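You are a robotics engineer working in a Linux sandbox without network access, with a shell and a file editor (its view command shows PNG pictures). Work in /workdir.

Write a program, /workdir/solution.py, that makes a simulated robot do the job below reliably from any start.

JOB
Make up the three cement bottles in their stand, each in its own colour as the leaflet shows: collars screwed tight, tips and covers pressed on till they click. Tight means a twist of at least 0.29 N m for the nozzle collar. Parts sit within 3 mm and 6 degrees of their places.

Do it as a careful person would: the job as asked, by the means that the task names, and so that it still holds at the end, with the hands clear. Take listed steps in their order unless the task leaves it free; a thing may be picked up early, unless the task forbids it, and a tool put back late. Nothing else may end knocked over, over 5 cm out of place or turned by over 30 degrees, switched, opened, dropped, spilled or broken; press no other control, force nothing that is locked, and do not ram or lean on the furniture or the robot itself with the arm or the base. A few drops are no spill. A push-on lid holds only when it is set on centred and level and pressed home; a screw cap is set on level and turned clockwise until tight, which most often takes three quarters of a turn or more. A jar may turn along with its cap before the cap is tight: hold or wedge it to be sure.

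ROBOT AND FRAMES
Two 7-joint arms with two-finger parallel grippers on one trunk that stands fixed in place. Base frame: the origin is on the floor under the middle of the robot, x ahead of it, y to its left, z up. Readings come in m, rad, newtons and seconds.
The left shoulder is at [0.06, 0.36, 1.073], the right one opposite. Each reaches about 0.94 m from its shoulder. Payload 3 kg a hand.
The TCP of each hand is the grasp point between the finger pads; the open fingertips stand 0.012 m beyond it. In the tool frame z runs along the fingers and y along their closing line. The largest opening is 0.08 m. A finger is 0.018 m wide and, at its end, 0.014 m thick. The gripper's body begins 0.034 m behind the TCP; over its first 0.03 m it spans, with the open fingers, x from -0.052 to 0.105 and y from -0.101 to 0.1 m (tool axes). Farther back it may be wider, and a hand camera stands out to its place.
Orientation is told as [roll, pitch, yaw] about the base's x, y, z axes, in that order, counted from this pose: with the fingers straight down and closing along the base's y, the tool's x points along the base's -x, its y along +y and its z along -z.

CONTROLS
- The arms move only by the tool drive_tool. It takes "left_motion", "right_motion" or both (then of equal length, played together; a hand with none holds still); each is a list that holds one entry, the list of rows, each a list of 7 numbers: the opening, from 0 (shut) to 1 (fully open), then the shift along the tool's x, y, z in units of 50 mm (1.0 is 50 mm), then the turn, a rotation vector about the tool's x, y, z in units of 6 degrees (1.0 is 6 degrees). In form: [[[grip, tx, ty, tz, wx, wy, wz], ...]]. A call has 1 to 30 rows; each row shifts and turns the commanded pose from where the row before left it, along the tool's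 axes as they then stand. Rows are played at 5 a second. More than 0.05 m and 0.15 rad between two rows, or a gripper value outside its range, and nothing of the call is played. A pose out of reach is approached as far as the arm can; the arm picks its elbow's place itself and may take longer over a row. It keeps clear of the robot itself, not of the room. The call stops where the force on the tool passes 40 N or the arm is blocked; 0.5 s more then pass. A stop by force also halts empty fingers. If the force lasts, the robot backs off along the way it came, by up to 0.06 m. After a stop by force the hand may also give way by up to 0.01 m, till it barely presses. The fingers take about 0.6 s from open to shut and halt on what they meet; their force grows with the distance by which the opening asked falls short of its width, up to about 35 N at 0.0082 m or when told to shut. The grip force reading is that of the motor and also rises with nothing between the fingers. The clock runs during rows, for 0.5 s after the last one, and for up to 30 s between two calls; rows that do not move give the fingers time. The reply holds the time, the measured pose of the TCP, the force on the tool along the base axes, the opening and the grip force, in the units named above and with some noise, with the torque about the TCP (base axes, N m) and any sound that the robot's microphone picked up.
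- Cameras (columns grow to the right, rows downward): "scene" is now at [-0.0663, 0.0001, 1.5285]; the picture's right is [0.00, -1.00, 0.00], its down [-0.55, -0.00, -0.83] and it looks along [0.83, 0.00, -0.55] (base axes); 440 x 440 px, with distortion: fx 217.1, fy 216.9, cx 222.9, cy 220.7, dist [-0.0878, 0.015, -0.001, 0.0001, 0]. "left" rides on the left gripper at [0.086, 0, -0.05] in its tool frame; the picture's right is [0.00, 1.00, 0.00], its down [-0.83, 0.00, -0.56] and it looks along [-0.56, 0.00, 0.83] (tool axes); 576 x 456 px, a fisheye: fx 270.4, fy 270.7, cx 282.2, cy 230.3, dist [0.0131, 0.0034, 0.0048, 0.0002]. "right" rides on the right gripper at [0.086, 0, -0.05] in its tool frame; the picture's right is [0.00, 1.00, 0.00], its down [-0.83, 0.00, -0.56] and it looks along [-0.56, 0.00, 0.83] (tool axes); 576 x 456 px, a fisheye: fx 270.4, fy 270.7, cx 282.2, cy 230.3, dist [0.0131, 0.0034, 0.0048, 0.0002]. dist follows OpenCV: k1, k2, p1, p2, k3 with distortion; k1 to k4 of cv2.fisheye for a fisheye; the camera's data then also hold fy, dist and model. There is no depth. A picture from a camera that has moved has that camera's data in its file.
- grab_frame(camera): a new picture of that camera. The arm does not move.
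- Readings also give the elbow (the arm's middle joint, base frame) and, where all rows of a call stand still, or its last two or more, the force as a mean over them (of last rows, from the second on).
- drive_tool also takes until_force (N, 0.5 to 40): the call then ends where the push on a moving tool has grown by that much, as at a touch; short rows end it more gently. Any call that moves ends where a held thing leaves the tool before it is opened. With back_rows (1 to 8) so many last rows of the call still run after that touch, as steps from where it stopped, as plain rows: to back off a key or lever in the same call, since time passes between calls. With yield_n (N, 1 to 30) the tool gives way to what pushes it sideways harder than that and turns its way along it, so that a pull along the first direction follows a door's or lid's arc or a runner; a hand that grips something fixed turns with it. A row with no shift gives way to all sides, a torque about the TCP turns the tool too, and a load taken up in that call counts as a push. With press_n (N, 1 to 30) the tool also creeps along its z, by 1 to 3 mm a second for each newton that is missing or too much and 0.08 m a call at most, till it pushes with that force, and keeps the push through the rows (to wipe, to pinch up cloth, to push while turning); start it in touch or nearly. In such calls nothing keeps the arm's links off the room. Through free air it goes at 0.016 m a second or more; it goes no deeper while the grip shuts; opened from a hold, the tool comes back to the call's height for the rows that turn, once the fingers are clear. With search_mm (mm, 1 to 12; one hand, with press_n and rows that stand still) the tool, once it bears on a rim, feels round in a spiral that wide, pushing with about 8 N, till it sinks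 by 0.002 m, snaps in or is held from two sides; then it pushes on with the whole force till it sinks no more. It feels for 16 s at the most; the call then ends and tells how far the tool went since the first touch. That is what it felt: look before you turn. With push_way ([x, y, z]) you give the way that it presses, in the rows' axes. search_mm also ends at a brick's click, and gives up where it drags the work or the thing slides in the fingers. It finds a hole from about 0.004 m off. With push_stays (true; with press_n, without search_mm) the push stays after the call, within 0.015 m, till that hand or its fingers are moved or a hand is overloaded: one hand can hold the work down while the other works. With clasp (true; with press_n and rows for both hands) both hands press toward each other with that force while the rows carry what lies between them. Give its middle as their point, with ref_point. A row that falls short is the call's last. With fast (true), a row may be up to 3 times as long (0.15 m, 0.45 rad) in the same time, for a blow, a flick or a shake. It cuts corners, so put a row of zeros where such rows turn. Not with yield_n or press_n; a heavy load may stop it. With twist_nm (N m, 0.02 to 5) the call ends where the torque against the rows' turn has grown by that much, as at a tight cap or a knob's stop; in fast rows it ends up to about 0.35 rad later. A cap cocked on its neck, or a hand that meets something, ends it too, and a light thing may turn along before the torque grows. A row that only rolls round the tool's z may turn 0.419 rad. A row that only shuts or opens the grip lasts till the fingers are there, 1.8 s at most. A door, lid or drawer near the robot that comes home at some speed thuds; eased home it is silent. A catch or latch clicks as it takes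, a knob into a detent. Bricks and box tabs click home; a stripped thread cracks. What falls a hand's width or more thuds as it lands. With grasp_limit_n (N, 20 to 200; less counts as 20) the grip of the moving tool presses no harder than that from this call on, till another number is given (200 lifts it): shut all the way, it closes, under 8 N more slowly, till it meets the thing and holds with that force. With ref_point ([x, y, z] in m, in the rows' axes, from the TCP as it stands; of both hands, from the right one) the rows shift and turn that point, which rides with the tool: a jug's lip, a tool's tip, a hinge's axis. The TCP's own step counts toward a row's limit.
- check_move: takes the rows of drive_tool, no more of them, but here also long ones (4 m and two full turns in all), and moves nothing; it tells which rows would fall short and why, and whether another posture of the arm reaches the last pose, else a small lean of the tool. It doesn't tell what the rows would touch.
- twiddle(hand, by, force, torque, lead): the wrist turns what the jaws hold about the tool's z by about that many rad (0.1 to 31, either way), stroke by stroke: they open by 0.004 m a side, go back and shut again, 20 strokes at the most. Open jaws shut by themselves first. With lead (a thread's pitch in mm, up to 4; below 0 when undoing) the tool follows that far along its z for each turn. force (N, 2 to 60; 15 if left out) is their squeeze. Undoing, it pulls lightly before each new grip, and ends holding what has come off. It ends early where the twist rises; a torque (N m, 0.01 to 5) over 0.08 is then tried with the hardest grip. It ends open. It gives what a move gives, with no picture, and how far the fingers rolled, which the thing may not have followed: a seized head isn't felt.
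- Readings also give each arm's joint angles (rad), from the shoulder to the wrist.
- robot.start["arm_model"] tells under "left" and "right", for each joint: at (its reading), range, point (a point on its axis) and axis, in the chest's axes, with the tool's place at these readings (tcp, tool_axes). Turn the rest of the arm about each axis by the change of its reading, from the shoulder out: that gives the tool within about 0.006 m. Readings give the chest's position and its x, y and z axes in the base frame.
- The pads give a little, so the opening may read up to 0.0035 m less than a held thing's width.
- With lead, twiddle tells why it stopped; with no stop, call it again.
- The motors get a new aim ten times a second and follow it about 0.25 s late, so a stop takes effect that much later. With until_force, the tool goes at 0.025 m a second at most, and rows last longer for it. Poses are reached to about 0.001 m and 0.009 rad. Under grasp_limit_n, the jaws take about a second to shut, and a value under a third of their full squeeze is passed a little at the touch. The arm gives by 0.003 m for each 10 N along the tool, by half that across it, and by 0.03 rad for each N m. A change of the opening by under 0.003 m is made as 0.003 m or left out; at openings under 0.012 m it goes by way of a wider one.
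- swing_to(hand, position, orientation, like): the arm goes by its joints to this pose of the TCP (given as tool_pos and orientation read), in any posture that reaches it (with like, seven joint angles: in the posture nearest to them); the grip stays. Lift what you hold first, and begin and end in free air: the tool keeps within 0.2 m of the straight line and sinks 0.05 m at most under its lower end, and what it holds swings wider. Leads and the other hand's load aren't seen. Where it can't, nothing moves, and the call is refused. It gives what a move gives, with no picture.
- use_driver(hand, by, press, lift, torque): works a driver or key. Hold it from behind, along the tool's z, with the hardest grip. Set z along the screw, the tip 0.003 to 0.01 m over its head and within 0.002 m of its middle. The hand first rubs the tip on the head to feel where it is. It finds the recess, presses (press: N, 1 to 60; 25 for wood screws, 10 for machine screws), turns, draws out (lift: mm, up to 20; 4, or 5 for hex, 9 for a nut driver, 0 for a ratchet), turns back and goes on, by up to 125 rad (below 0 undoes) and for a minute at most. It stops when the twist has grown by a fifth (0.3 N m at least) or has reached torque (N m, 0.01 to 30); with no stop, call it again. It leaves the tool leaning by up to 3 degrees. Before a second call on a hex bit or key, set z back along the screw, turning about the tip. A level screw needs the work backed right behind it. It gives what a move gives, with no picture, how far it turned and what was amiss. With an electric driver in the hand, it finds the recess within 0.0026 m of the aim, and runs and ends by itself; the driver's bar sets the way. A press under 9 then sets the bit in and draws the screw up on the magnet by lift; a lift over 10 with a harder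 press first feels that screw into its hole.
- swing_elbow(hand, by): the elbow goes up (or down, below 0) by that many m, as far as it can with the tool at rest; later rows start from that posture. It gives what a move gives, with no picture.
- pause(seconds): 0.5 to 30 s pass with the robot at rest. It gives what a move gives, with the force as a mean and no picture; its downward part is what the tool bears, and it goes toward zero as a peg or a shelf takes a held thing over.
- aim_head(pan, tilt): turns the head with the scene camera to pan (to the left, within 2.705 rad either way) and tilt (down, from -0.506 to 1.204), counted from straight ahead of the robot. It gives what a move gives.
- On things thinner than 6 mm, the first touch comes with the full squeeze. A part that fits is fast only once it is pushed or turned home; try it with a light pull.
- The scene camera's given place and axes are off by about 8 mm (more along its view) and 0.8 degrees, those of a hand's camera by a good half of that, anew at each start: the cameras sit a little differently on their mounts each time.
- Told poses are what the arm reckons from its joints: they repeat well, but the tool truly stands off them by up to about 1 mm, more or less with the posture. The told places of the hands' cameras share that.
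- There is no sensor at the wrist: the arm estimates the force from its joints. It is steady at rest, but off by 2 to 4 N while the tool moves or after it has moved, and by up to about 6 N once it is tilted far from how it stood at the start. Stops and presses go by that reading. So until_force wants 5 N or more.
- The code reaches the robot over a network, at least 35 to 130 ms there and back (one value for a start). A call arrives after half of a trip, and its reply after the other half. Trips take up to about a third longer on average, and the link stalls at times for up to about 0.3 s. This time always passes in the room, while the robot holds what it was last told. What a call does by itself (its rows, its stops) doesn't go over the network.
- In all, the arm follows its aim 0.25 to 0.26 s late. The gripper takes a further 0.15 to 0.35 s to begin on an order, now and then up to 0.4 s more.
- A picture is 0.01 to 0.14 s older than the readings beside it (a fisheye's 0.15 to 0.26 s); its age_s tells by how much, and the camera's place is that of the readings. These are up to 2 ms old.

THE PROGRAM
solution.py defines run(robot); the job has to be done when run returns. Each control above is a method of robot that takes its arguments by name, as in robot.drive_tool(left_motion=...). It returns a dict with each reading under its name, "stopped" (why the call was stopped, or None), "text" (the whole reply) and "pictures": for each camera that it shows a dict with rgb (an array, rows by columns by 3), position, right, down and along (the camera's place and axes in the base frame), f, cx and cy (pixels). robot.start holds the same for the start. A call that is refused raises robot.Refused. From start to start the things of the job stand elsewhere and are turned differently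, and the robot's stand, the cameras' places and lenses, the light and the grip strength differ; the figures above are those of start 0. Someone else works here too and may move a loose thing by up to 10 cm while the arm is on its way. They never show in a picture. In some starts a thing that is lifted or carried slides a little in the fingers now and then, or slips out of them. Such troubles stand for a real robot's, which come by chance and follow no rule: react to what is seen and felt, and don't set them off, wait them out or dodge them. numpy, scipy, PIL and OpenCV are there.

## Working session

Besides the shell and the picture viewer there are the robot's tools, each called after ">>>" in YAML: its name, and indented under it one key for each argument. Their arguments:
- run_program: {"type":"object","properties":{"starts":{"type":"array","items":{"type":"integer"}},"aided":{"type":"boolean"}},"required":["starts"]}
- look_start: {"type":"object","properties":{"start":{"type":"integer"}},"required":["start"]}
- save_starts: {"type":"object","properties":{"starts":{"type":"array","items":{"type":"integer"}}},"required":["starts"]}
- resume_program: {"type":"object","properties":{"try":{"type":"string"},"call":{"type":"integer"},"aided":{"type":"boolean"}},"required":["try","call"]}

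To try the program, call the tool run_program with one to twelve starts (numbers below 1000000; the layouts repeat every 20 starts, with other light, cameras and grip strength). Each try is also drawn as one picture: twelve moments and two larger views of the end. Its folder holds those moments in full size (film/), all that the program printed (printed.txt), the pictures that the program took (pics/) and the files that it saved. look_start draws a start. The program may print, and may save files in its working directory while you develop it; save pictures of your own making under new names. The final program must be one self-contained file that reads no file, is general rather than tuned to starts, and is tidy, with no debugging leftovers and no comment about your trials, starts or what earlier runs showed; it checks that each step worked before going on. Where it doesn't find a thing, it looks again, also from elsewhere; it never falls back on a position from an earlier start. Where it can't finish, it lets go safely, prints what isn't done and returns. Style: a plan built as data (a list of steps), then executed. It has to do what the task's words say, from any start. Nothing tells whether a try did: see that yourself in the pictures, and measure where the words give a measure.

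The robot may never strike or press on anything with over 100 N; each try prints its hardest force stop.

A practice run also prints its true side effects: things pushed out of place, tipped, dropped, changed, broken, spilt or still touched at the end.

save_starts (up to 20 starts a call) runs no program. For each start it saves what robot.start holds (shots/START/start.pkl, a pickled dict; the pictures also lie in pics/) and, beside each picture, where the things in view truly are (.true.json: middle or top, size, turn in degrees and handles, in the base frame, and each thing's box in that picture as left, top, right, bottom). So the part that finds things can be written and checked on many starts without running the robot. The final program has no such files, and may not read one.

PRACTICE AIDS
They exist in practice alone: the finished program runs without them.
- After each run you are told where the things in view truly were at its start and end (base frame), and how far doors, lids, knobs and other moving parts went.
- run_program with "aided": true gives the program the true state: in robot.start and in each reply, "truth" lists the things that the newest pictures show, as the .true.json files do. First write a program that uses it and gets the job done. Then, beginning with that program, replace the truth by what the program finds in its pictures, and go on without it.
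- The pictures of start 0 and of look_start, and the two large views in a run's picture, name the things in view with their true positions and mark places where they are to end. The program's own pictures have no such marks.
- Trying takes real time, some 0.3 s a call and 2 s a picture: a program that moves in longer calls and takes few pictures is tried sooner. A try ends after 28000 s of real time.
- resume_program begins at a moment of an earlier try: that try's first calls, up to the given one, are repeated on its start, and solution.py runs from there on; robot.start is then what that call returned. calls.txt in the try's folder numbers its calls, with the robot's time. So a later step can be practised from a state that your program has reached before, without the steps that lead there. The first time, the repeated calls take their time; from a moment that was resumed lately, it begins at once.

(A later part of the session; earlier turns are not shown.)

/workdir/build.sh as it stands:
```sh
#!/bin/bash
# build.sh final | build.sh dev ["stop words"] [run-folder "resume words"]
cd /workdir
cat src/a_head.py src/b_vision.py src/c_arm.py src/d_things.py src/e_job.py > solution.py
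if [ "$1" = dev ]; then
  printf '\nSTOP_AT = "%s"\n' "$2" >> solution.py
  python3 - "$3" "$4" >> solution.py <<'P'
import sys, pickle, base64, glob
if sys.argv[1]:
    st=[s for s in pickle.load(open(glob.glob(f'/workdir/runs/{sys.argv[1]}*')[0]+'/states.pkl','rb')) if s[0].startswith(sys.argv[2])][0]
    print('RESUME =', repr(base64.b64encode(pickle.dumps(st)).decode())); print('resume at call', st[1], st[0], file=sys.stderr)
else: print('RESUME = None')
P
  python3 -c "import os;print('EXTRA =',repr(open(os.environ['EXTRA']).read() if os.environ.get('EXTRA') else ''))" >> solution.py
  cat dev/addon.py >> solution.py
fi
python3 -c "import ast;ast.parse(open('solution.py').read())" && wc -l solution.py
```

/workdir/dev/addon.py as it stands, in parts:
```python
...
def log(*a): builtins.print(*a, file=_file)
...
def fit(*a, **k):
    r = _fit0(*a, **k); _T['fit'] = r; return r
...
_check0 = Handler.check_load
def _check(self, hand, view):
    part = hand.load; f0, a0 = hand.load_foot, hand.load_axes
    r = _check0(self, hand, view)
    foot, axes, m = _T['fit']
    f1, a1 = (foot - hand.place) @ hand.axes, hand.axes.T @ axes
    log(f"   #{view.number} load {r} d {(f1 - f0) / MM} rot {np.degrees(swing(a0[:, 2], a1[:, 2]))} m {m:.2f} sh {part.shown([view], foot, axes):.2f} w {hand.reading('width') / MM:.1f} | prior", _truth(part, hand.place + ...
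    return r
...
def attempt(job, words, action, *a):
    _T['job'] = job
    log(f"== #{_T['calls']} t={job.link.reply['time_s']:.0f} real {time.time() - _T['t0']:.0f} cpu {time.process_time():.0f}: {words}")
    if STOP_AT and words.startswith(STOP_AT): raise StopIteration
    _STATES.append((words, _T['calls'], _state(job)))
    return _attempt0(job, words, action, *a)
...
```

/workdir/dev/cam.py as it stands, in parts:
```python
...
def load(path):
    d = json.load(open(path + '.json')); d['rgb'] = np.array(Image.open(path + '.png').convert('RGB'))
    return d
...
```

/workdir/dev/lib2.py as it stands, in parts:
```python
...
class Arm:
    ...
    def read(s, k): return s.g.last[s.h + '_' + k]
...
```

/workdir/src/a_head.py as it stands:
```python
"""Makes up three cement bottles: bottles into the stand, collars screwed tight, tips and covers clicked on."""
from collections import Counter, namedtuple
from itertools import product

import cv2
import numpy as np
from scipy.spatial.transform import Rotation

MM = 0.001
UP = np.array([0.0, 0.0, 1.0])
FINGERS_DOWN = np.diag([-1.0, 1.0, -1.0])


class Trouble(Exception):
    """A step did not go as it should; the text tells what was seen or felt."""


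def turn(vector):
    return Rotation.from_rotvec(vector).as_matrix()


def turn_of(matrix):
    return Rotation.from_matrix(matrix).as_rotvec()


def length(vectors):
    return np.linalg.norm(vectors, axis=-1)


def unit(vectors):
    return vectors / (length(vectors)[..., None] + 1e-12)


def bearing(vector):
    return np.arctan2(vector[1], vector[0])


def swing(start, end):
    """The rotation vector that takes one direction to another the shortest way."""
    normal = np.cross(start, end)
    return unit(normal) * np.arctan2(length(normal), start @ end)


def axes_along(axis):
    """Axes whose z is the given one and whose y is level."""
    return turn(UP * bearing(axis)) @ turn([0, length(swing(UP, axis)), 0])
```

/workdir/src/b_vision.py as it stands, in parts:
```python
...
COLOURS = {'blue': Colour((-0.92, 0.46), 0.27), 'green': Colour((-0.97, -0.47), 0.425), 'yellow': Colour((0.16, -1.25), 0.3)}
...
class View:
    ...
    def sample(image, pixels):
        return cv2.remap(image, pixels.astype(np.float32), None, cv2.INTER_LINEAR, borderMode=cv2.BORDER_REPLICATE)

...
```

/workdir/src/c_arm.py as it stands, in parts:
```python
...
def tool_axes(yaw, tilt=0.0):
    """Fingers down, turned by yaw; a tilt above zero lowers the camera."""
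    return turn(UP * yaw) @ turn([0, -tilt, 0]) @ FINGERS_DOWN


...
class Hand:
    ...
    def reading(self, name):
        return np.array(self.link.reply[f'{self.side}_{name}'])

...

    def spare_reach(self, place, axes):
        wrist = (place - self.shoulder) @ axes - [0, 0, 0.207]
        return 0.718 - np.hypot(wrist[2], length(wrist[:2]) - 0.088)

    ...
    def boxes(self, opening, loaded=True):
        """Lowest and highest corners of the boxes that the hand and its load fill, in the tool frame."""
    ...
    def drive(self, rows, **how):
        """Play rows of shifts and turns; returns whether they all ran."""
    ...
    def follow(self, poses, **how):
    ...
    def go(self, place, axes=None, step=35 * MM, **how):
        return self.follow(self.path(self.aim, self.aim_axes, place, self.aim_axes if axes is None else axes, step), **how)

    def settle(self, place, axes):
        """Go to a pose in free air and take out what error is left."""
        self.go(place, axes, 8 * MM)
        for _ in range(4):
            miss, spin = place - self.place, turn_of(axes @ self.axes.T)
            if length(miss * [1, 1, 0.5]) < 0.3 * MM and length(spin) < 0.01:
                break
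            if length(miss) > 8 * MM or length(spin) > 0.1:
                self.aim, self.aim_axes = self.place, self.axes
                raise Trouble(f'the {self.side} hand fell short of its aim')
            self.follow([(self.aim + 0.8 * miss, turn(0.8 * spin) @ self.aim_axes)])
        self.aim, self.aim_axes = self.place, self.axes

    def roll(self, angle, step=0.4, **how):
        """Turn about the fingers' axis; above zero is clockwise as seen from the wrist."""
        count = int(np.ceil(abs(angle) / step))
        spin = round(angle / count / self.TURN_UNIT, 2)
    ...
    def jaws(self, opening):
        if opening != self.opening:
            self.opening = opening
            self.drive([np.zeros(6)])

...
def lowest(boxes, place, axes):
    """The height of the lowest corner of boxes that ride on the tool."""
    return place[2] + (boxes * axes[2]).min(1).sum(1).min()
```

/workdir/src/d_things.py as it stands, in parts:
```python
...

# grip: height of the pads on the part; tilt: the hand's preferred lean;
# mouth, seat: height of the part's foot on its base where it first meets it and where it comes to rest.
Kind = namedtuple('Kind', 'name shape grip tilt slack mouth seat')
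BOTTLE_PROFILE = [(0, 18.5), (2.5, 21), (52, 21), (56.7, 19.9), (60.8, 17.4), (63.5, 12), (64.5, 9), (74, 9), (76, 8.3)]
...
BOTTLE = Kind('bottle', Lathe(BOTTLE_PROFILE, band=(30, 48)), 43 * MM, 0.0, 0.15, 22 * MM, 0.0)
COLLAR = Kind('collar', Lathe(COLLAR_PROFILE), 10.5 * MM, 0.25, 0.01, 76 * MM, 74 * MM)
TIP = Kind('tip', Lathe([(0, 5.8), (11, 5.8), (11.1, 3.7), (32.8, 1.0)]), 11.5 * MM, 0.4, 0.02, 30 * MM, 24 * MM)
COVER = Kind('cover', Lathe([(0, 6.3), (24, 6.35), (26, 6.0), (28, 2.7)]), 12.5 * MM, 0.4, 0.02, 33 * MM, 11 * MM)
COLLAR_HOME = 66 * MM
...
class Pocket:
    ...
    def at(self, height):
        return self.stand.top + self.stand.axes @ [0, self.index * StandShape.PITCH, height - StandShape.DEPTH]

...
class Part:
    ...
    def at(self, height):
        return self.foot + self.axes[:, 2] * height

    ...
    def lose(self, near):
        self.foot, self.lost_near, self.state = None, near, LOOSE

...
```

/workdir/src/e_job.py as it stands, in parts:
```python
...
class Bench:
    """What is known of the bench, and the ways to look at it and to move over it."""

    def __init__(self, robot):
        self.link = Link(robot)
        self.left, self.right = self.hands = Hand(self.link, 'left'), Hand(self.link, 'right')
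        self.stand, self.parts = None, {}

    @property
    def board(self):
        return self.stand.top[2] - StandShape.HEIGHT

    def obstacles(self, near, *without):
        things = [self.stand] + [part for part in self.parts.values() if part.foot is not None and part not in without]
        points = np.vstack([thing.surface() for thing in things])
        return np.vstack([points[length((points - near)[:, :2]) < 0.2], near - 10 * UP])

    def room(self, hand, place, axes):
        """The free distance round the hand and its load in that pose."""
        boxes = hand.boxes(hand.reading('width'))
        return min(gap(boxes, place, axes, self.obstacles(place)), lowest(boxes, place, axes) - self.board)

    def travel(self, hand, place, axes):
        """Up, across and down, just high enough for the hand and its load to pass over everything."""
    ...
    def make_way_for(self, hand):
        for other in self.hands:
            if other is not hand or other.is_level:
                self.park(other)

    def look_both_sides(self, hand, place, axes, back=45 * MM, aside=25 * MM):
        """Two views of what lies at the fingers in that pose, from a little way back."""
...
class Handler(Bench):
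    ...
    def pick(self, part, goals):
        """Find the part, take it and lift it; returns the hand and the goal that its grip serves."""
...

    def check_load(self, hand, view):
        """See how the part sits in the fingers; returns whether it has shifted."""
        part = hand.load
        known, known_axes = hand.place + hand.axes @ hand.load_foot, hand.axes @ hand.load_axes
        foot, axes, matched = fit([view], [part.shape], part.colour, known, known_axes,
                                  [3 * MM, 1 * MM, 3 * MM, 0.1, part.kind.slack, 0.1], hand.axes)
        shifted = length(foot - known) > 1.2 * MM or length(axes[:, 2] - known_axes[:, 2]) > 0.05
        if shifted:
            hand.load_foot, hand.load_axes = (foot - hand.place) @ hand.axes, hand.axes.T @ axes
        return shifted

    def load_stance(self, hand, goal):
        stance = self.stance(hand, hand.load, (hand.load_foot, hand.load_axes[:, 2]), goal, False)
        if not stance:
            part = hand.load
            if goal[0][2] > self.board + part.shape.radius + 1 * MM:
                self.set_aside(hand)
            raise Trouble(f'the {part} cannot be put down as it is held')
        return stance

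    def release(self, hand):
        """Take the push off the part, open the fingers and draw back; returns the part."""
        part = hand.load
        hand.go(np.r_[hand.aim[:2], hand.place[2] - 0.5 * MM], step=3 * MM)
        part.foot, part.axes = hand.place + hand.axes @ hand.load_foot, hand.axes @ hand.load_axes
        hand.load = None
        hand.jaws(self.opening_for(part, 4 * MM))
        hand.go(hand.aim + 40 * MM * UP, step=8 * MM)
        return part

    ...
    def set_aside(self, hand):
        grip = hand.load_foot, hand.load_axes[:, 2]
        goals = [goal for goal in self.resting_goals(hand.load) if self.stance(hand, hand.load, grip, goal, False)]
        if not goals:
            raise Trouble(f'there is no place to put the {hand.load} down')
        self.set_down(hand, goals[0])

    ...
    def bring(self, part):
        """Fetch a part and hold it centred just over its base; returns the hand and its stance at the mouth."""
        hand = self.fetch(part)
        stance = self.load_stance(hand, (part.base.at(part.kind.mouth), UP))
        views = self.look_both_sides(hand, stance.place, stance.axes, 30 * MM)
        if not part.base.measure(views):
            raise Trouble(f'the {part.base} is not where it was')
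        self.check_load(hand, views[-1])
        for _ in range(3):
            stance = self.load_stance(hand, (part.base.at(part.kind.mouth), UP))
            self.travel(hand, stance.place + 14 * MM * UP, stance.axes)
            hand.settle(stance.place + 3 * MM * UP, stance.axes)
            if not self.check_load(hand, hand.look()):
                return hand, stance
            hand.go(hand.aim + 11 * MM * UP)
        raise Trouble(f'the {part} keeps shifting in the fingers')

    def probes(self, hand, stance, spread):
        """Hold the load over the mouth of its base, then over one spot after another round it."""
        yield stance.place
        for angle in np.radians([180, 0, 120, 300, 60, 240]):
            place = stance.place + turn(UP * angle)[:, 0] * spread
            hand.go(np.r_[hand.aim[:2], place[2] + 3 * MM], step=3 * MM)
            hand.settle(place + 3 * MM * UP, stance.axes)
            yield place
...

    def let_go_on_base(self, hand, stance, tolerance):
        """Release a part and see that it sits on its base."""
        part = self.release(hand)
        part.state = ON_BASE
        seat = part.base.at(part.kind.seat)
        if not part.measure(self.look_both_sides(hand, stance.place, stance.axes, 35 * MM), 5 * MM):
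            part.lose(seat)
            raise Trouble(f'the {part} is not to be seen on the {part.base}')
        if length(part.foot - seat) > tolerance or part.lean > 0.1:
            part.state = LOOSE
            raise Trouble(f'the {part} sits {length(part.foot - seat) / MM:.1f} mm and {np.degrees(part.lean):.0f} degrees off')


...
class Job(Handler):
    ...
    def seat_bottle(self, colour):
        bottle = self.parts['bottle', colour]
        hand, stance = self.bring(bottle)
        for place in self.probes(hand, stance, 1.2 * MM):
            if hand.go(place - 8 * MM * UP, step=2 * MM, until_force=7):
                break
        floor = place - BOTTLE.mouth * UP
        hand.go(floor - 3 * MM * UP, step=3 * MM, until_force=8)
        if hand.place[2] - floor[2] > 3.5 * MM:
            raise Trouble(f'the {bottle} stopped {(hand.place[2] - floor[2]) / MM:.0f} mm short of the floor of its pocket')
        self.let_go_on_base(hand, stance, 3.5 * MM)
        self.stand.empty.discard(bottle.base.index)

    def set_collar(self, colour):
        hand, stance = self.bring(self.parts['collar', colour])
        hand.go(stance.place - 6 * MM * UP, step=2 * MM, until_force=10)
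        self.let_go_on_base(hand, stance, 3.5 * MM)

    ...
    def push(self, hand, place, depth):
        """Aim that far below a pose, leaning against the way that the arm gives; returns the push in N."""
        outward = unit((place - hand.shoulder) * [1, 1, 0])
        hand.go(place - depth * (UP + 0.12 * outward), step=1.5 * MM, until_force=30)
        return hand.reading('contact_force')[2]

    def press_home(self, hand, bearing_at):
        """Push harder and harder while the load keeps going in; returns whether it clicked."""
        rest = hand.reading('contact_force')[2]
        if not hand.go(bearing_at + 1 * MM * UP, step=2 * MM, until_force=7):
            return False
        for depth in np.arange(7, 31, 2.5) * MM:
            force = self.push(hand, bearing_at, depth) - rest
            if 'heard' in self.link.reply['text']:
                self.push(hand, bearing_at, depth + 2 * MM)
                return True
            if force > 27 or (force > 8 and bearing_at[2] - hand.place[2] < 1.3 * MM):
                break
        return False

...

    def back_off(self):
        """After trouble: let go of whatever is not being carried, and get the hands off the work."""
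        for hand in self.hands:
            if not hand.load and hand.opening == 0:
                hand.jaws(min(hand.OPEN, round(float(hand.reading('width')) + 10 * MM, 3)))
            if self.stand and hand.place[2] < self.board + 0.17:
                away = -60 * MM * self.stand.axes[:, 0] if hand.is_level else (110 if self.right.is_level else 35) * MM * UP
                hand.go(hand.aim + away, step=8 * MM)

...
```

```bash
cd /workdir; python3 - <<'E'
import re
def sub(path, old, new):
    s=open(path).read(); assert s.count(old)==1, (path, old[:60], s.count(old)); open(path,'w').write(s.replace(old,new))
C,D,J='src/c_arm.py','src/d_things.py','src/e_job.py'
sub(C, '''        self.go(place, axes, 8 * MM)
        for _ in range(4):
            miss, spin = place - self.place, turn_of(axes @ self.axes.T)
            if length(miss * [1, 1, 0.5]) < 0.3 * MM and length(spin) < 0.01:
                break
            if length(miss) > 8 * MM or length(spin) > 0.1:
                self.aim, self.aim_axes = self.place, self.axes
                raise Trouble(f'the {self.side} hand fell short of its aim')
            self.follow([(self.aim + 0.8 * miss, turn(0.8 * spin) @ self.aim_axes)])
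        self.aim, self.aim_axes = self.place, self.axes
''','''        self.go(place, axes, 8 * MM)
        for _ in range(4):
            miss, spin = place - self.place, turn_of(axes @ self.axes.T)
            if self.is_at(place, axes, 0.3 * MM, 0.01):
                break
            if self.is_at(place, axes, 8 * MM, 0.1):
                self.follow([(self.aim + 0.8 * miss, turn(0.8 * spin) @ self.aim_axes)])
            else:
                self.aim, self.aim_axes = self.place, self.axes
                self.go(place, axes, 8 * MM)
        self.aim, self.aim_axes = self.place, self.axes
        if not self.is_at(place, axes, 2 * MM, 0.05):
            raise Trouble(f'the {self.side} hand fell short of its aim')
''')
sub(C, '''    def spare_reach(self''','''    @property
    def load_pose(self):
        return self.place + self.axes @ self.load_foot, self.axes @ self.load_axes

    def is_at(self, place, axes, shift, spin):
        return length((place - self.place) * [1, 1, 0.5]) < shift and length(turn_of(axes @ self.axes.T)) < spin

    def spare_reach(self''')
sub(D, '''# grip: height of the pads on the part; tilt: the hand's preferred lean;
''','''# grip: height of the pads on the part; tilt: the hand's preferred lean; sway: how far it may swing in the fingers;
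''')
sub(D,"'name shape grip tilt slack mouth seat'","'name shape grip tilt sway mouth seat'")
sub(D,"0.25, 0.01, 76","0.25, 0.001, 76"); sub(D,"0.4, 0.02, 30","0.4, 0.001, 30"); sub(D,"0.4, 0.02, 33","0.4, 0.001, 33")
s=open(J).read()
a=s.index('    def check_load'); b=s.index('    def load_stance')
s=s[:a]+'''    def check_load(self, hand, view):
        """See whether the part has slid down or swung in the fingers, and allow for it."""
        part, (known, known_axes) = hand.load, hand.load_pose
        frame = turn(UP * bearing(hand.axes[:, 1]))
        foot, axes, _ = fit([view], [part.shape], part.colour, known, known_axes,
                            [0.5 * MM, part.kind.sway * 20 * MM, 3 * MM, part.kind.sway, 0.05, 0.05], frame)
        if length(foot - known) > 1.5 * MM or length(axes[:, 2] - known_axes[:, 2]) > 0.05:
            hand.load_foot, hand.load_axes = (foot - hand.place) @ hand.axes, hand.axes.T @ axes

'''+s[b:]
a=s.index('        self.check_load(hand, views[-1])\n        for _ in range(3)'); b=s.index('    def let_go_on_base')
s=s[:a]+'''        self.check_load(hand, views[-1])
        stance = self.load_stance(hand, (part.base.at(part.kind.mouth), UP))
        self.travel(hand, stance.place + 14 * MM * UP, stance.axes)
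        return hand, stance

    def probes(self, hand, stance, spreads):
        """Hold the load over the mouth of its base, then over one spot after another in rings round it."""
        part = hand.load
        for spread, angle in [(0.0, 0), *product(spreads, (180, 0, 120, 300, 60, 240))]:
            place = stance.place + stance.axes[:, 1] @ turn(UP * np.radians(angle + 90)) * spread
            hand.settle(place + 5 * MM * UP, stance.axes)
            yield place
            hand.go(np.r_[hand.aim[:2], place[2] + 5 * MM], step=3 * MM)
        self.set_aside(hand)
        raise Trouble(f'the {part} finds no way on to the {part.base}')

'''+s[b:]
a=s.index('    def press_home'); b=s.index('    def back_off')
s=s[:a]+'''    def press_home(self, hand, mouth):
        """Push harder and harder for as long as the load keeps going in; returns whether it clicked.

        The arm is a spring, so the distance by which the hand lags behind its aim measures the push.
        """
        travel = hand.load.kind.mouth - hand.load.kind.seat
        if not hand.go(mouth - (travel - 8 * MM) * UP, step=2 * MM, until_force=7):
            return False
        first_bearing = None
        for depth in travel + np.arange(-5, 20, 2) * MM:
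            sunk = self.push(hand, mouth, depth)
            if 'heard: snap' in self.link.reply['text']:
                self.push(hand, mouth, depth + 2 * MM)
                return True
            lag = depth - sunk
            if first_bearing is None and lag > 2 * MM:
                first_bearing = sunk
            on_rim = lag > 7.5 * MM and sunk < min(first_bearing + 0.9 * MM, 8 * MM)
            if on_rim or lag > 14.5 * MM or sunk > travel + 4 * MM:
                break
        return False

    def click_on(self, part):
        hand, stance = self.bring(part)
        for place in self.probes(hand, stance, [1.8 * MM]):
            if self.press_home(hand, place):
                break
        self.let_go_on_base(hand, stance, 5 * MM)

    def fit_tip(self, colour):
        self.click_on(self.parts['tip', colour])

    def fit_cover(self, colour):
        self.click_on(self.parts['cover', colour])

'''+s[b:]
open(J,'w').write(s)
sub(J,'''returns the push in N."""''','''returns how far below it the hand is."""''')
sub(J,"        return hand.reading('contact_force')[2]\n\n    def press_home","        return place[2] - hand.place[2]\n\n    def press_home")
sub(J,"self.probes(hand, stance, 1.2 * MM)","self.probes(hand, stance, [1.2 * MM, 2.4 * MM])")
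sub(J,"""        hand.go(stance.place - 6 * MM * UP, step=2 * MM, until_force=10)""","""        hand.settle(stance.place + 5 * MM * UP, stance.axes)
        hand.go(stance.place - 6 * MM * UP, step=2 * MM, until_force=10)""")
sub(J,"part.foot, part.axes = hand.place + hand.axes @ hand.load_foot, hand.axes @ hand.load_axes\n","part.foot, part.axes = hand.load_pose\n")
sub('dev/addon.py','''    r = _check0(self, hand, view)
''','''    _check0(self, hand, view); r = hand.load_foot is not f0
''')
E
cat > dev/x_drop.py <<'E'
import random
rnd = random.Random(int(abs(robot.start['left_tool_pos'][0]) * 1e6))
def leans(job, colour):
    for side, yaw, tilt in rnd.sample([('right', 180, -0.93), ('right', 150, -0.93), ('right', 120, -0.93), ('right', 180, -1.05), ('right', 200, -0.8), ('left', -180, -0.93), ('left', -150, -0.93), ('left', -150, -1.05), ('right', 0, 0.5), ('right', 30, 0.6), ('left', -30, 0.55)], 3):
        hand = getattr(job, side); job.make_way_for(hand); hand.jaws(0.012)
        axes = tool_axes(np.radians(yaw), tilt); place = np.array([0.63, 0.055, job.board + 0.05])
        job.travel(hand, place, axes); e0 = (hand.place - place) / MM, np.degrees(turn_of(hand.axes @ axes.T))
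        hand.settle(place - 0.01 * UP, axes)
        hand.go(place - 0.048 * UP, step=1.5 * MM, until_force=6)
        log(f"LEAN {side} {yaw} {tilt} err {e0} tcp z {(hand.place[2] - 0.728) / MM:.1f} model low {(lowest(hand.boxes(0.012), hand.place, hand.axes) - 0.728) / MM:.1f} F {hand.reading('contact_force')} q {np.round(hand.reading('joint angles'), 2).tolist()}")
        hand.go(hand.aim + 0.06 * UP)
def drop(key):
    def action(job, colour):
        part = job.parts[key]
        hand, goal = job.pick(part, [(part.base.at(0.09) if part.base.__class__ is Pocket else job.stand.top + 0.07 * UP, UP)])
        h = rnd.uniform(0, 0.08)
        hand.go(hand.aim + h * UP, step=20 * MM)
        hand.load = None; hand.opening = 0.04
        hand.drive([[0, 0, -0.2, 0, 0, 0]] * 2 + [[0, 0, 0.2, 0, 0, 0]] * 2)
        log(f"DROP {part} from {30 + h / MM:.0f}")
        part.lose(hand.place)
    return action
def final(job, colour):
    for y in (-0.28, -0.2, 0.38):
        hand = job.right if y < 0 else job.left
        job.make_way_for(hand); hand.jaws(hand.OPEN)
        for yaw, x in ((0, 0.62), (0.9, 0.7)):
            job.look_both_sides(hand, np.array([x, y, job.board + 0.17]), tool_axes(yaw, 0.1), 0.0, 40 * MM)
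_n = [0]
def _mk(words, action):
    return words, action
_todo = [('leans', leans)] + [(f'drop {k} {c}', drop((k, c))) for k in ('cover', 'tip', 'collar', 'bottle') for c in rnd.sample(list(COLOURS), 3 if k in ('cover', 'tip') else 1)] + [('final', final)]
def _run0(robot):
    job = Job(robot)
    attempt(job, 'find', Job.find_things)
    for words, action in _todo: attempt(job, words, action, None)
E
EXTRA=dev/x_drop.py ./build.sh dev ""
```

```text
1346 solution.py
```

>>> run_program:
  starts: [20,21,22,23,24,25,26,27]
  aided: true

```text
start 20: the program ran to its end; ended at 230 s after 169 calls; force stops 0; side effects: bottle yellow is still touched; picture: runs/031_start20/film.png
truly, at the start (base frame, m): blue-banded bottle middle [0.72, 0.385, 0.766], turned -90.0 degrees; green-banded bottle middle [0.81, 0.33, 0.766], turned -90.0 degrees; yellow-banded bottle middle [0.81, 0.435, 0.766], turned -90.0 degrees; nozzle collar middle [0.83, -0.305, 0.743], turned -90.0 degrees; dispensing tip middle [0.75, -0.235, 0.752], turned -90.0 degrees; tip cover middle [0.68, -0.285, 0.75], turned -90.0 degrees; nozzle collar middle [0.83, -0.185, 0.743], turned -90.0 degrees; dispensing tip middle [0.75, -0.285, 0.752], turned -90.0 degrees; tip cover middle [0.68, -0.235, 0.75], turned -90.0 degrees; nozzle collar middle [0.83, -0.245, 0.743], turned -90.0 degrees; dispensing tip middle [0.75, -0.185, 0.752], turned -90.0 degrees; tip cover middle [0.68, -0.185, 0.75], turned -90.0 degrees; bottle stand middle [0.755, 0.055, 0.742], turned -90.0 degrees; cement bottle board middle [0.75, 0.055, 0.73], turned -90.0 degrees
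truly, at the end (base frame, m): blue-banded bottle middle [0.72, 0.385, 0.766], turned -90.0 degrees; green-banded bottle middle [0.81, 0.33, 0.766], turned -90.0 degrees; yellow-banded bottle middle [0.519, 0.362, 0.956], turned -97.0 degrees; nozzle collar middle [0.83, -0.305, 0.743], turned -90.0 degrees; dispensing tip middle [0.75, -0.235, 0.752], turned -90.0 degrees; tip cover middle [0.68, -0.285, 0.75], turned -90.0 degrees; nozzle collar middle [0.829, -0.182, 0.743], turned -90.0 degrees; dispensing tip middle [0.75, -0.285, 0.752], turned -90.0 degrees; tip cover middle [0.68, -0.235, 0.75], turned -90.0 degrees; nozzle collar middle [0.83, -0.245, 0.743], turned -90.0 degrees; dispensing tip middle [0.714, -0.165, 0.734], turned -162.0 degrees; tip cover middle [0.68, -0.185, 0.75], turned -90.0 degrees; cement bottle board middle [0.75, 0.055, 0.73], turned -90.0 degrees; bottle stand middle [0.755, 0.055, 0.742], turned -90.0 degrees
leans: the right hand was stopped: stopped in row 16 (right hand): the arm was blocked (forearm on something outside); the commanded pose is now the measured one
drop cover yellow: the right hand was stopped: stopped in row 3 (right hand): the arm was blocked (forearm on something outside); the commanded pose is now the measured one
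drop cover green: the right hand was stopped: stopped in row 6 (right hand): the arm was blocked (forearm on something outside); the commanded pose is now the measured one
drop cover blue: the right hand was stopped: stopped in row 3 (right hand): the arm was blocked (forearm on something outside); the commanded pose is now the measured one
drop tip green: the right hand was stopped: stopped in row 2 (right hand): the arm was blocked; the commanded pose is now the measured one
drop tip blue: no hand can get at the blue tip
final: the right hand was stopped: stopped in row 3 (right hand): the arm was blocked; the commanded pose is now the measured one

start 21: the program ran to its end; ended at 362 s after 299 calls; force stops 0; side effects: none; picture: runs/031_start21/film.png
truly, at the start (base frame, m): blue-banded bottle middle [0.72, 0.385, 0.766], turned -90.0 degrees; green-banded bottle middle [0.81, 0.33, 0.766], turned -90.0 degrees; yellow-banded bottle middle [0.81, 0.435, 0.766], turned -90.0 degrees; nozzle collar middle [0.83, -0.305, 0.743], turned -90.0 degrees; dispensing tip middle [0.75, -0.235, 0.752], turned -90.0 degrees; tip cover middle [0.68, -0.285, 0.75], turned -90.0 degrees; nozzle collar middle [0.83, -0.185, 0.743], turned -90.0 degrees; dispensing tip middle [0.75, -0.285, 0.752], turned -90.0 degrees; tip cover middle [0.68, -0.235, 0.75], turned -90.0 degrees; nozzle collar middle [0.83, -0.245, 0.743], turned -90.0 degrees; dispensing tip middle [0.75, -0.185, 0.752], turned -90.0 degrees; tip cover middle [0.68, -0.185, 0.75], turned -90.0 degrees; bottle stand middle [0.755, 0.055, 0.742], turned -90.0 degrees; cement bottle board middle [0.75, 0.055, 0.73], turned -90.0 degrees
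truly, at the end (base frame, m): blue-banded bottle middle [0.72, 0.385, 0.766], turned -90.0 degrees; green-banded bottle middle [0.81, 0.33, 0.766], turned -90.0 degrees; yellow-banded bottle middle [0.52, 0.359, 0.038], turned -61.0 degrees; nozzle collar middle [0.83, -0.305, 0.743], turned -90.0 degrees; dispensing tip middle [0.716, -0.229, 0.734], turned -97.0 degrees; tip cover middle [0.68, -0.285, 0.75], turned -90.0 degrees; nozzle collar middle [0.83, -0.185, 0.743], turned -90.0 degrees; dispensing tip middle [0.721, -0.305, 0.734], turned -26.0 degrees; tip cover middle [0.676, -0.264, 0.742], turned -4.0 degrees; nozzle collar middle [0.827, -0.248, 0.743], turned -89.0 degrees; dispensing tip middle [0.723, -0.18, 0.736], turned -109.0 degrees; tip cover middle [0.634, -0.168, 0.734], turned -42.0 degrees; bottle stand middle [0.755, 0.055, 0.742], turned -90.0 degrees; cement bottle board middle [0.75, 0.055, 0.73], turned -90.0 degrees; leaflet middle [1.065, 0.104, 0.853], turned -88.0 degrees
drop cover blue: the hand met something on its way to the blue cover

start 22: the program ran to its end; ended at 370 s after 314 calls; force stops 1, the hardest at 40 N; side effects: none; picture: runs/031_start22/film.png
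truly, at the start (base frame, m): blue-banded bottle middle [0.72, 0.385, 0.766], turned -90.0 degrees; green-banded bottle middle [0.81, 0.33, 0.766], turned -90.0 degrees; yellow-banded bottle middle [0.81, 0.435, 0.766], turned -90.0 degrees; nozzle collar middle [0.83, -0.305, 0.743], turned -90.0 degrees; dispensing tip middle [0.75, -0.235, 0.752], turned -90.0 degrees; tip cover middle [0.68, -0.285, 0.75], turned -90.0 degrees; nozzle collar middle [0.83, -0.185, 0.743], turned -90.0 degrees; dispensing tip middle [0.75, -0.285, 0.752], turned -90.0 degrees; tip cover middle [0.68, -0.235, 0.75], turned -90.0 degrees; nozzle collar middle [0.83, -0.245, 0.743], turned -90.0 degrees; dispensing tip middle [0.75, -0.185, 0.752], turned -90.0 degrees; tip cover middle [0.68, -0.185, 0.75], turned -90.0 degrees; bottle stand middle [0.755, 0.055, 0.742], turned -90.0 degrees; cement bottle board middle [0.75, 0.055, 0.73], turned -90.0 degrees
truly, at the end (base frame, m): blue-banded bottle middle [0.72, 0.385, 0.766], turned -90.0 degrees; green-banded bottle middle [0.81, 0.33, 0.766], turned -90.0 degrees; yellow-banded bottle middle [0.523, 0.356, 0.038], turned -103.0 degrees; nozzle collar middle [0.826, -0.305, 0.743], turned -90.0 degrees; dispensing tip middle [0.712, -0.244, 0.734], turned 146.0 degrees; tip cover middle [0.68, -0.285, 0.75], turned -90.0 degrees; nozzle collar middle [0.83, -0.185, 0.743], turned -90.0 degrees; dispensing tip middle [0.704, -0.298, 0.734], turned 158.0 degrees; tip cover middle [0.658, -0.231, 0.738], turned -116.0 degrees; nozzle collar middle [0.83, -0.245, 0.743], turned -90.0 degrees; dispensing tip middle [0.704, -0.163, 0.734], turned 17.0 degrees; tip cover middle [0.66, -0.166, 0.738], turned -156.0 degrees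; bottle stand middle [0.755, 0.055, 0.742], turned -90.0 degrees; cement bottle board middle [0.75, 0.055, 0.73], turned -90.0 degrees
drop cover blue: the right hand was stopped: stopped in row 5 (right hand): the force on the tool passed its limit at 40 N (the readings are from after the stop); the commanded pose is now the measured one

start 23: the program ran to its end; ended at 174 s after 122 calls; force stops 0; side effects: none; picture: runs/031_start23/film.png
truly, at the start (base frame, m): blue-banded bottle middle [0.72, 0.385, 0.766], turned -90.0 degrees; green-banded bottle middle [0.81, 0.33, 0.766], turned -90.0 degrees; yellow-banded bottle middle [0.81, 0.435, 0.766], turned -90.0 degrees; nozzle collar middle [0.83, -0.305, 0.743], turned -90.0 degrees; dispensing tip middle [0.75, -0.235, 0.752], turned -90.0 degrees; tip cover middle [0.68, -0.285, 0.75], turned -90.0 degrees; nozzle collar middle [0.83, -0.185, 0.743], turned -90.0 degrees; dispensing tip middle [0.75, -0.285, 0.752], turned -90.0 degrees; tip cover middle [0.68, -0.235, 0.75], turned -90.0 degrees; nozzle collar middle [0.83, -0.245, 0.743], turned -90.0 degrees; dispensing tip middle [0.75, -0.185, 0.752], turned -90.0 degrees; tip cover middle [0.68, -0.185, 0.75], turned -90.0 degrees; bottle stand middle [0.755, 0.055, 0.742], turned -90.0 degrees; cement bottle board middle [0.75, 0.055, 0.73], turned -90.0 degrees
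truly, at the end (base frame, m): blue-banded bottle middle [0.72, 0.385, 0.766], turned -90.0 degrees; green-banded bottle middle [0.81, 0.33, 0.766], turned -90.0 degrees; yellow-banded bottle middle [0.81, 0.435, 0.766], turned -90.0 degrees; nozzle collar middle [0.83, -0.305, 0.743], turned -90.0 degrees; dispensing tip middle [0.75, -0.235, 0.752], turned -90.0 degrees; tip cover middle [0.68, -0.285, 0.75], turned -90.0 degrees; nozzle collar middle [0.831, -0.189, 0.743], turned -90.0 degrees; dispensing tip middle [0.75, -0.285, 0.752], turned -90.0 degrees; tip cover middle [0.68, -0.235, 0.75], turned -90.0 degrees; nozzle collar middle [0.83, -0.245, 0.743], turned -90.0 degrees; dispensing tip middle [0.75, -0.185, 0.752], turned -89.0 degrees; tip cover middle [0.68, -0.185, 0.75], turned -90.0 degrees; cement bottle board middle [0.75, 0.055, 0.73], turned -90.0 degrees; bottle stand middle [0.755, 0.055, 0.742], turned -90.0 degrees
drop cover green: the right hand was stopped: stopped in row 14 (right hand): the arm was blocked (forearm on something outside); the commanded pose is now the measured one
drop cover blue: the right hand was stopped: stopped in row 2 (right hand): the arm was blocked; the commanded pose is now the measured one
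back off: the right hand was stopped: stopped in row 2 (right hand): the arm was blocked; the commanded pose is now the measured one
drop cover yellow: the right hand was stopped: stopped in row 2 (right hand): the arm was blocked; the commanded pose is now the measured one
back off: the right hand was stopped: stopped in row 3 (right hand): the arm was blocked; the commanded pose is now the measured one
drop tip blue: the right hand was stopped: stopped in row 2 (right hand): the arm was blocked (forearm on something outside); the commanded pose is now the measured one
back off: the right hand was stopped: stopped in row 3 (right hand): the arm was blocked (forearm on something outside); the commanded pose is now the measured one
drop tip green: the right hand was stopped: stopped in row 2 (right hand): the arm was blocked (forearm on something outside); the commanded pose is now the measured one
drop bottle yellow: the right hand was stopped: stopped in row 7 (right hand): the arm was blocked; the commanded pose is now the measured one
final: the right hand was stopped: stopped in row 7 (right hand): the arm was blocked; the commanded pose is now the measured one

start 24: the program ran to its end; ended at 402 s after 327 calls; force stops 0; side effects: none; picture: runs/031_start24/film.png
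truly, at the start (base frame, m): blue-banded bottle middle [0.72, 0.385, 0.766], turned -90.0 degrees; green-banded bottle middle [0.81, 0.33, 0.766], turned -90.0 degrees; yellow-banded bottle middle [0.81, 0.435, 0.766], turned -90.0 degrees; nozzle collar middle [0.83, -0.305, 0.743], turned -90.0 degrees; dispensing tip middle [0.75, -0.235, 0.752], turned -90.0 degrees; tip cover middle [0.68, -0.285, 0.75], turned -90.0 degrees; nozzle collar middle [0.83, -0.185, 0.743], turned -90.0 degrees; dispensing tip middle [0.75, -0.285, 0.752], turned -90.0 degrees; tip cover middle [0.68, -0.235, 0.75], turned -90.0 degrees; nozzle collar middle [0.83, -0.245, 0.743], turned -90.0 degrees; dispensing tip middle [0.75, -0.185, 0.752], turned -90.0 degrees; tip cover middle [0.68, -0.185, 0.75], turned -90.0 degrees; bottle stand middle [0.755, 0.055, 0.742], turned -90.0 degrees; cement bottle board middle [0.75, 0.055, 0.73], turned -90.0 degrees
truly, at the end (base frame, m): blue-banded bottle middle [0.72, 0.385, 0.766], turned -90.0 degrees; green-banded bottle middle [0.81, 0.33, 0.766], turned -90.0 degrees; yellow-banded bottle middle [0.52, 0.36, 0.038], turned -60.0 degrees; nozzle collar middle [0.83, -0.305, 0.743], turned -90.0 degrees; dispensing tip middle [0.719, -0.239, 0.74], turned -81.0 degrees; tip cover middle [0.651, -0.288, 0.734], turned -88.0 degrees; dispensing tip middle [0.753, -0.334, 0.734], turned -67.0 degrees; tip cover middle [0.729, -0.249, 0.734], turned 10.0 degrees; nozzle collar middle [0.889, -0.261, 0.743], turned -90.0 degrees; dispensing tip middle [0.718, -0.169, 0.734], turned -147.0 degrees; tip cover middle [0.65, -0.189, 0.734], turned -98.0 degrees; bottle stand middle [0.755, 0.055, 0.742], turned -90.0 degrees; cement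 bottle board middle [0.75, 0.055, 0.73], turned -90.0 degrees

start 25: the program ran to its end; ended at 259 s after 189 calls; force stops 0; side effects: none; picture: runs/031_start25/film.png
truly, at the start (base frame, m): blue-banded bottle middle [0.72, 0.385, 0.766], turned -90.0 degrees; green-banded bottle middle [0.81, 0.33, 0.766], turned -90.0 degrees; yellow-banded bottle middle [0.81, 0.435, 0.766], turned -90.0 degrees; nozzle collar middle [0.83, -0.305, 0.743], turned -90.0 degrees; dispensing tip middle [0.75, -0.235, 0.752], turned -90.0 degrees; tip cover middle [0.68, -0.285, 0.75], turned -90.0 degrees; nozzle collar middle [0.83, -0.185, 0.743], turned -90.0 degrees; dispensing tip middle [0.75, -0.285, 0.752], turned -90.0 degrees; tip cover middle [0.68, -0.235, 0.75], turned -90.0 degrees; nozzle collar middle [0.83, -0.245, 0.743], turned -90.0 degrees; dispensing tip middle [0.75, -0.185, 0.752], turned -90.0 degrees; tip cover middle [0.68, -0.185, 0.75], turned -90.0 degrees; bottle stand middle [0.755, 0.055, 0.742], turned -90.0 degrees; cement bottle board middle [0.75, 0.055, 0.73], turned -90.0 degrees
truly, at the end (base frame, m): blue-banded bottle middle [0.72, 0.385, 0.766], turned -90.0 degrees; green-banded bottle middle [0.81, 0.33, 0.766], turned -90.0 degrees; yellow-banded bottle middle [0.521, 0.359, 0.038], turned -60.0 degrees; nozzle collar middle [0.83, -0.3, 0.743], turned -90.0 degrees; dispensing tip middle [0.75, -0.235, 0.752], turned -90.0 degrees; tip cover middle [0.68, -0.285, 0.75], turned -90.0 degrees; nozzle collar middle [0.83, -0.185, 0.743], turned -90.0 degrees; dispensing tip middle [0.75, -0.285, 0.752], turned -90.0 degrees; tip cover middle [0.68, -0.235, 0.75], turned -90.0 degrees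; nozzle collar middle [0.83, -0.245, 0.743], turned -90.0 degrees; dispensing tip middle [0.716, -0.169, 0.734], turned -143.0 degrees; tip cover middle [0.68, -0.185, 0.75], turned -90.0 degrees; bottle stand middle [0.755, 0.055, 0.742], turned -90.0 degrees; cement bottle board middle [0.75, 0.055, 0.73], turned -90.0 degrees; leaflet middle [1.058, 0.142, 0.853], turned -92.0 degrees
drop cover green: the right hand was stopped: stopped in row 16 (right hand): the arm was blocked (forearm on something outside); the commanded pose is now the measured one
drop cover blue: the right hand was stopped: stopped in row 3 (right hand): the arm was blocked; the commanded pose is now the measured one
drop cover yellow: the right hand was stopped: stopped in row 4 (right hand): the arm was blocked; the commanded pose is now the measured one
drop tip green: the right hand was stopped: stopped in row 3 (right hand): the arm was blocked (forearm on something outside); the commanded pose is now the measured one
drop tip blue: the right hand was stopped: stopped in row 3 (right hand): the arm was blocked; the commanded pose is now the measured one

start 26: the program ran to its end; ended at 292 s after 227 calls; force stops 0; side effects: none; picture: runs/031_start26/film.png
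truly, at the start (base frame, m): blue-banded bottle middle [0.72, 0.385, 0.766], turned -90.0 degrees; green-banded bottle middle [0.81, 0.33, 0.766], turned -90.0 degrees; yellow-banded bottle middle [0.81, 0.435, 0.766], turned -90.0 degrees; nozzle collar middle [0.83, -0.305, 0.743], turned -90.0 degrees; dispensing tip middle [0.75, -0.235, 0.752], turned -90.0 degrees; tip cover middle [0.68, -0.285, 0.75], turned -90.0 degrees; nozzle collar middle [0.83, -0.185, 0.743], turned -90.0 degrees; dispensing tip middle [0.75, -0.285, 0.752], turned -90.0 degrees; tip cover middle [0.68, -0.235, 0.75], turned -90.0 degrees; nozzle collar middle [0.83, -0.245, 0.743], turned -90.0 degrees; dispensing tip middle [0.75, -0.185, 0.752], turned -90.0 degrees; tip cover middle [0.68, -0.185, 0.75], turned -90.0 degrees; bottle stand middle [0.755, 0.055, 0.742], turned -90.0 degrees; cement bottle board middle [0.75, 0.055, 0.73], turned -90.0 degrees
truly, at the end (base frame, m): blue-banded bottle middle [0.72, 0.385, 0.766], turned -90.0 degrees; green-banded bottle middle [0.81, 0.33, 0.766], turned -90.0 degrees; yellow-banded bottle middle [0.721, 0.447, 0.766], turned -90.0 degrees; nozzle collar middle [0.83, -0.305, 0.743], turned -90.0 degrees; dispensing tip middle [0.724, -0.226, 0.735], turned -123.0 degrees; tip cover middle [0.68, -0.285, 0.75], turned -90.0 degrees; nozzle collar middle [0.829, -0.184, 0.743], turned -90.0 degrees; dispensing tip middle [0.75, -0.285, 0.752], turned -90.0 degrees; tip cover middle [0.68, -0.235, 0.75], turned -90.0 degrees; dispensing tip middle [0.71, -0.15, 0.734], turned -158.0 degrees; tip cover middle [0.638, -0.188, 0.734], turned 38.0 degrees; bottle stand middle [0.755, 0.055, 0.742], turned -90.0 degrees
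drop cover green: the right hand was stopped: stopped in row 17 (right hand): the arm was blocked (forearm on something outside); the commanded pose is now the measured one
drop cover blue: the right hand was stopped: stopped in row 7 (right hand): the arm was blocked; the commanded pose is now the measured one
back off: the right hand was stopped: stopped in row 2 (right hand): the arm was blocked; the commanded pose is now the measured one
drop tip green: the right hand was stopped: stopped in row 17 (right hand): the arm was blocked (forearm on something outside); the commanded pose is now the measured one
back off: the right hand was stopped: stopped in row 2 (right hand): the arm was blocked; the commanded pose is now the measured one
final: the left hand was stopped: stopped in row 4 (left hand): the held thing left the tool; the commanded pose is now the measured one

start 27: the program ran to its end; ended at 360 s after 279 calls; force stops 0; side effects: bottle green is still touched; picture: runs/031_start27/film.png
truly, at the start (base frame, m): blue-banded bottle middle [0.72, 0.385, 0.766], turned -90.0 degrees; green-banded bottle middle [0.81, 0.33, 0.766], turned -90.0 degrees; yellow-banded bottle middle [0.81, 0.435, 0.766], turned -90.0 degrees; nozzle collar middle [0.83, -0.305, 0.743], turned -90.0 degrees; dispensing tip middle [0.75, -0.235, 0.752], turned -90.0 degrees; tip cover middle [0.68, -0.285, 0.75], turned -90.0 degrees; nozzle collar middle [0.83, -0.185, 0.743], turned -90.0 degrees; dispensing tip middle [0.75, -0.285, 0.752], turned -90.0 degrees; tip cover middle [0.68, -0.235, 0.75], turned -90.0 degrees; nozzle collar middle [0.83, -0.245, 0.743], turned -90.0 degrees; dispensing tip middle [0.75, -0.185, 0.752],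 turned -90.0 degrees; tip cover middle [0.68, -0.185, 0.75], turned -90.0 degrees; bottle stand middle [0.755, 0.055, 0.742], turned -90.0 degrees; cement bottle board middle [0.75, 0.055, 0.73], turned -90.0 degrees
truly, at the end (base frame, m): blue-banded bottle middle [0.72, 0.385, 0.766], turned -90.0 degrees; green-banded bottle middle [0.52, 0.362, 0.958], turned -121.0 degrees; yellow-banded bottle middle [0.81, 0.435, 0.766], turned -90.0 degrees; nozzle collar middle [0.83, -0.305, 0.743], turned -90.0 degrees; dispensing tip middle [0.719, -0.2, 0.734], turned 58.0 degrees; tip cover middle [0.651, -0.29, 0.734], turned -84.0 degrees; nozzle collar middle [0.825, -0.181, 0.743], turned -90.0 degrees; dispensing tip middle [0.75, -0.285, 0.752], turned -90.0 degrees; tip cover middle [0.638, -0.214, 0.734], turned 151.0 degrees; nozzle collar middle [0.83, -0.245, 0.743], turned -90.0 degrees; dispensing tip middle [0.723, -0.163, 0.734], turned -148.0 degrees; tip cover middle [0.635, -0.181, 0.734], turned 26.0 degrees; bottle stand middle [0.755, 0.055, 0.742], turned -90.0 degrees; cement bottle board middle [0.75, 0.055, 0.73], turned -90.0 degrees
drop tip green: the right hand was stopped: stopped in row 4 (right hand): the arm was blocked (forearm on something outside); the commanded pose is now the measured one
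final: the right hand was stopped: stopped in row 4 (right hand): the arm was blocked; the commanded pose is now the measured one
```

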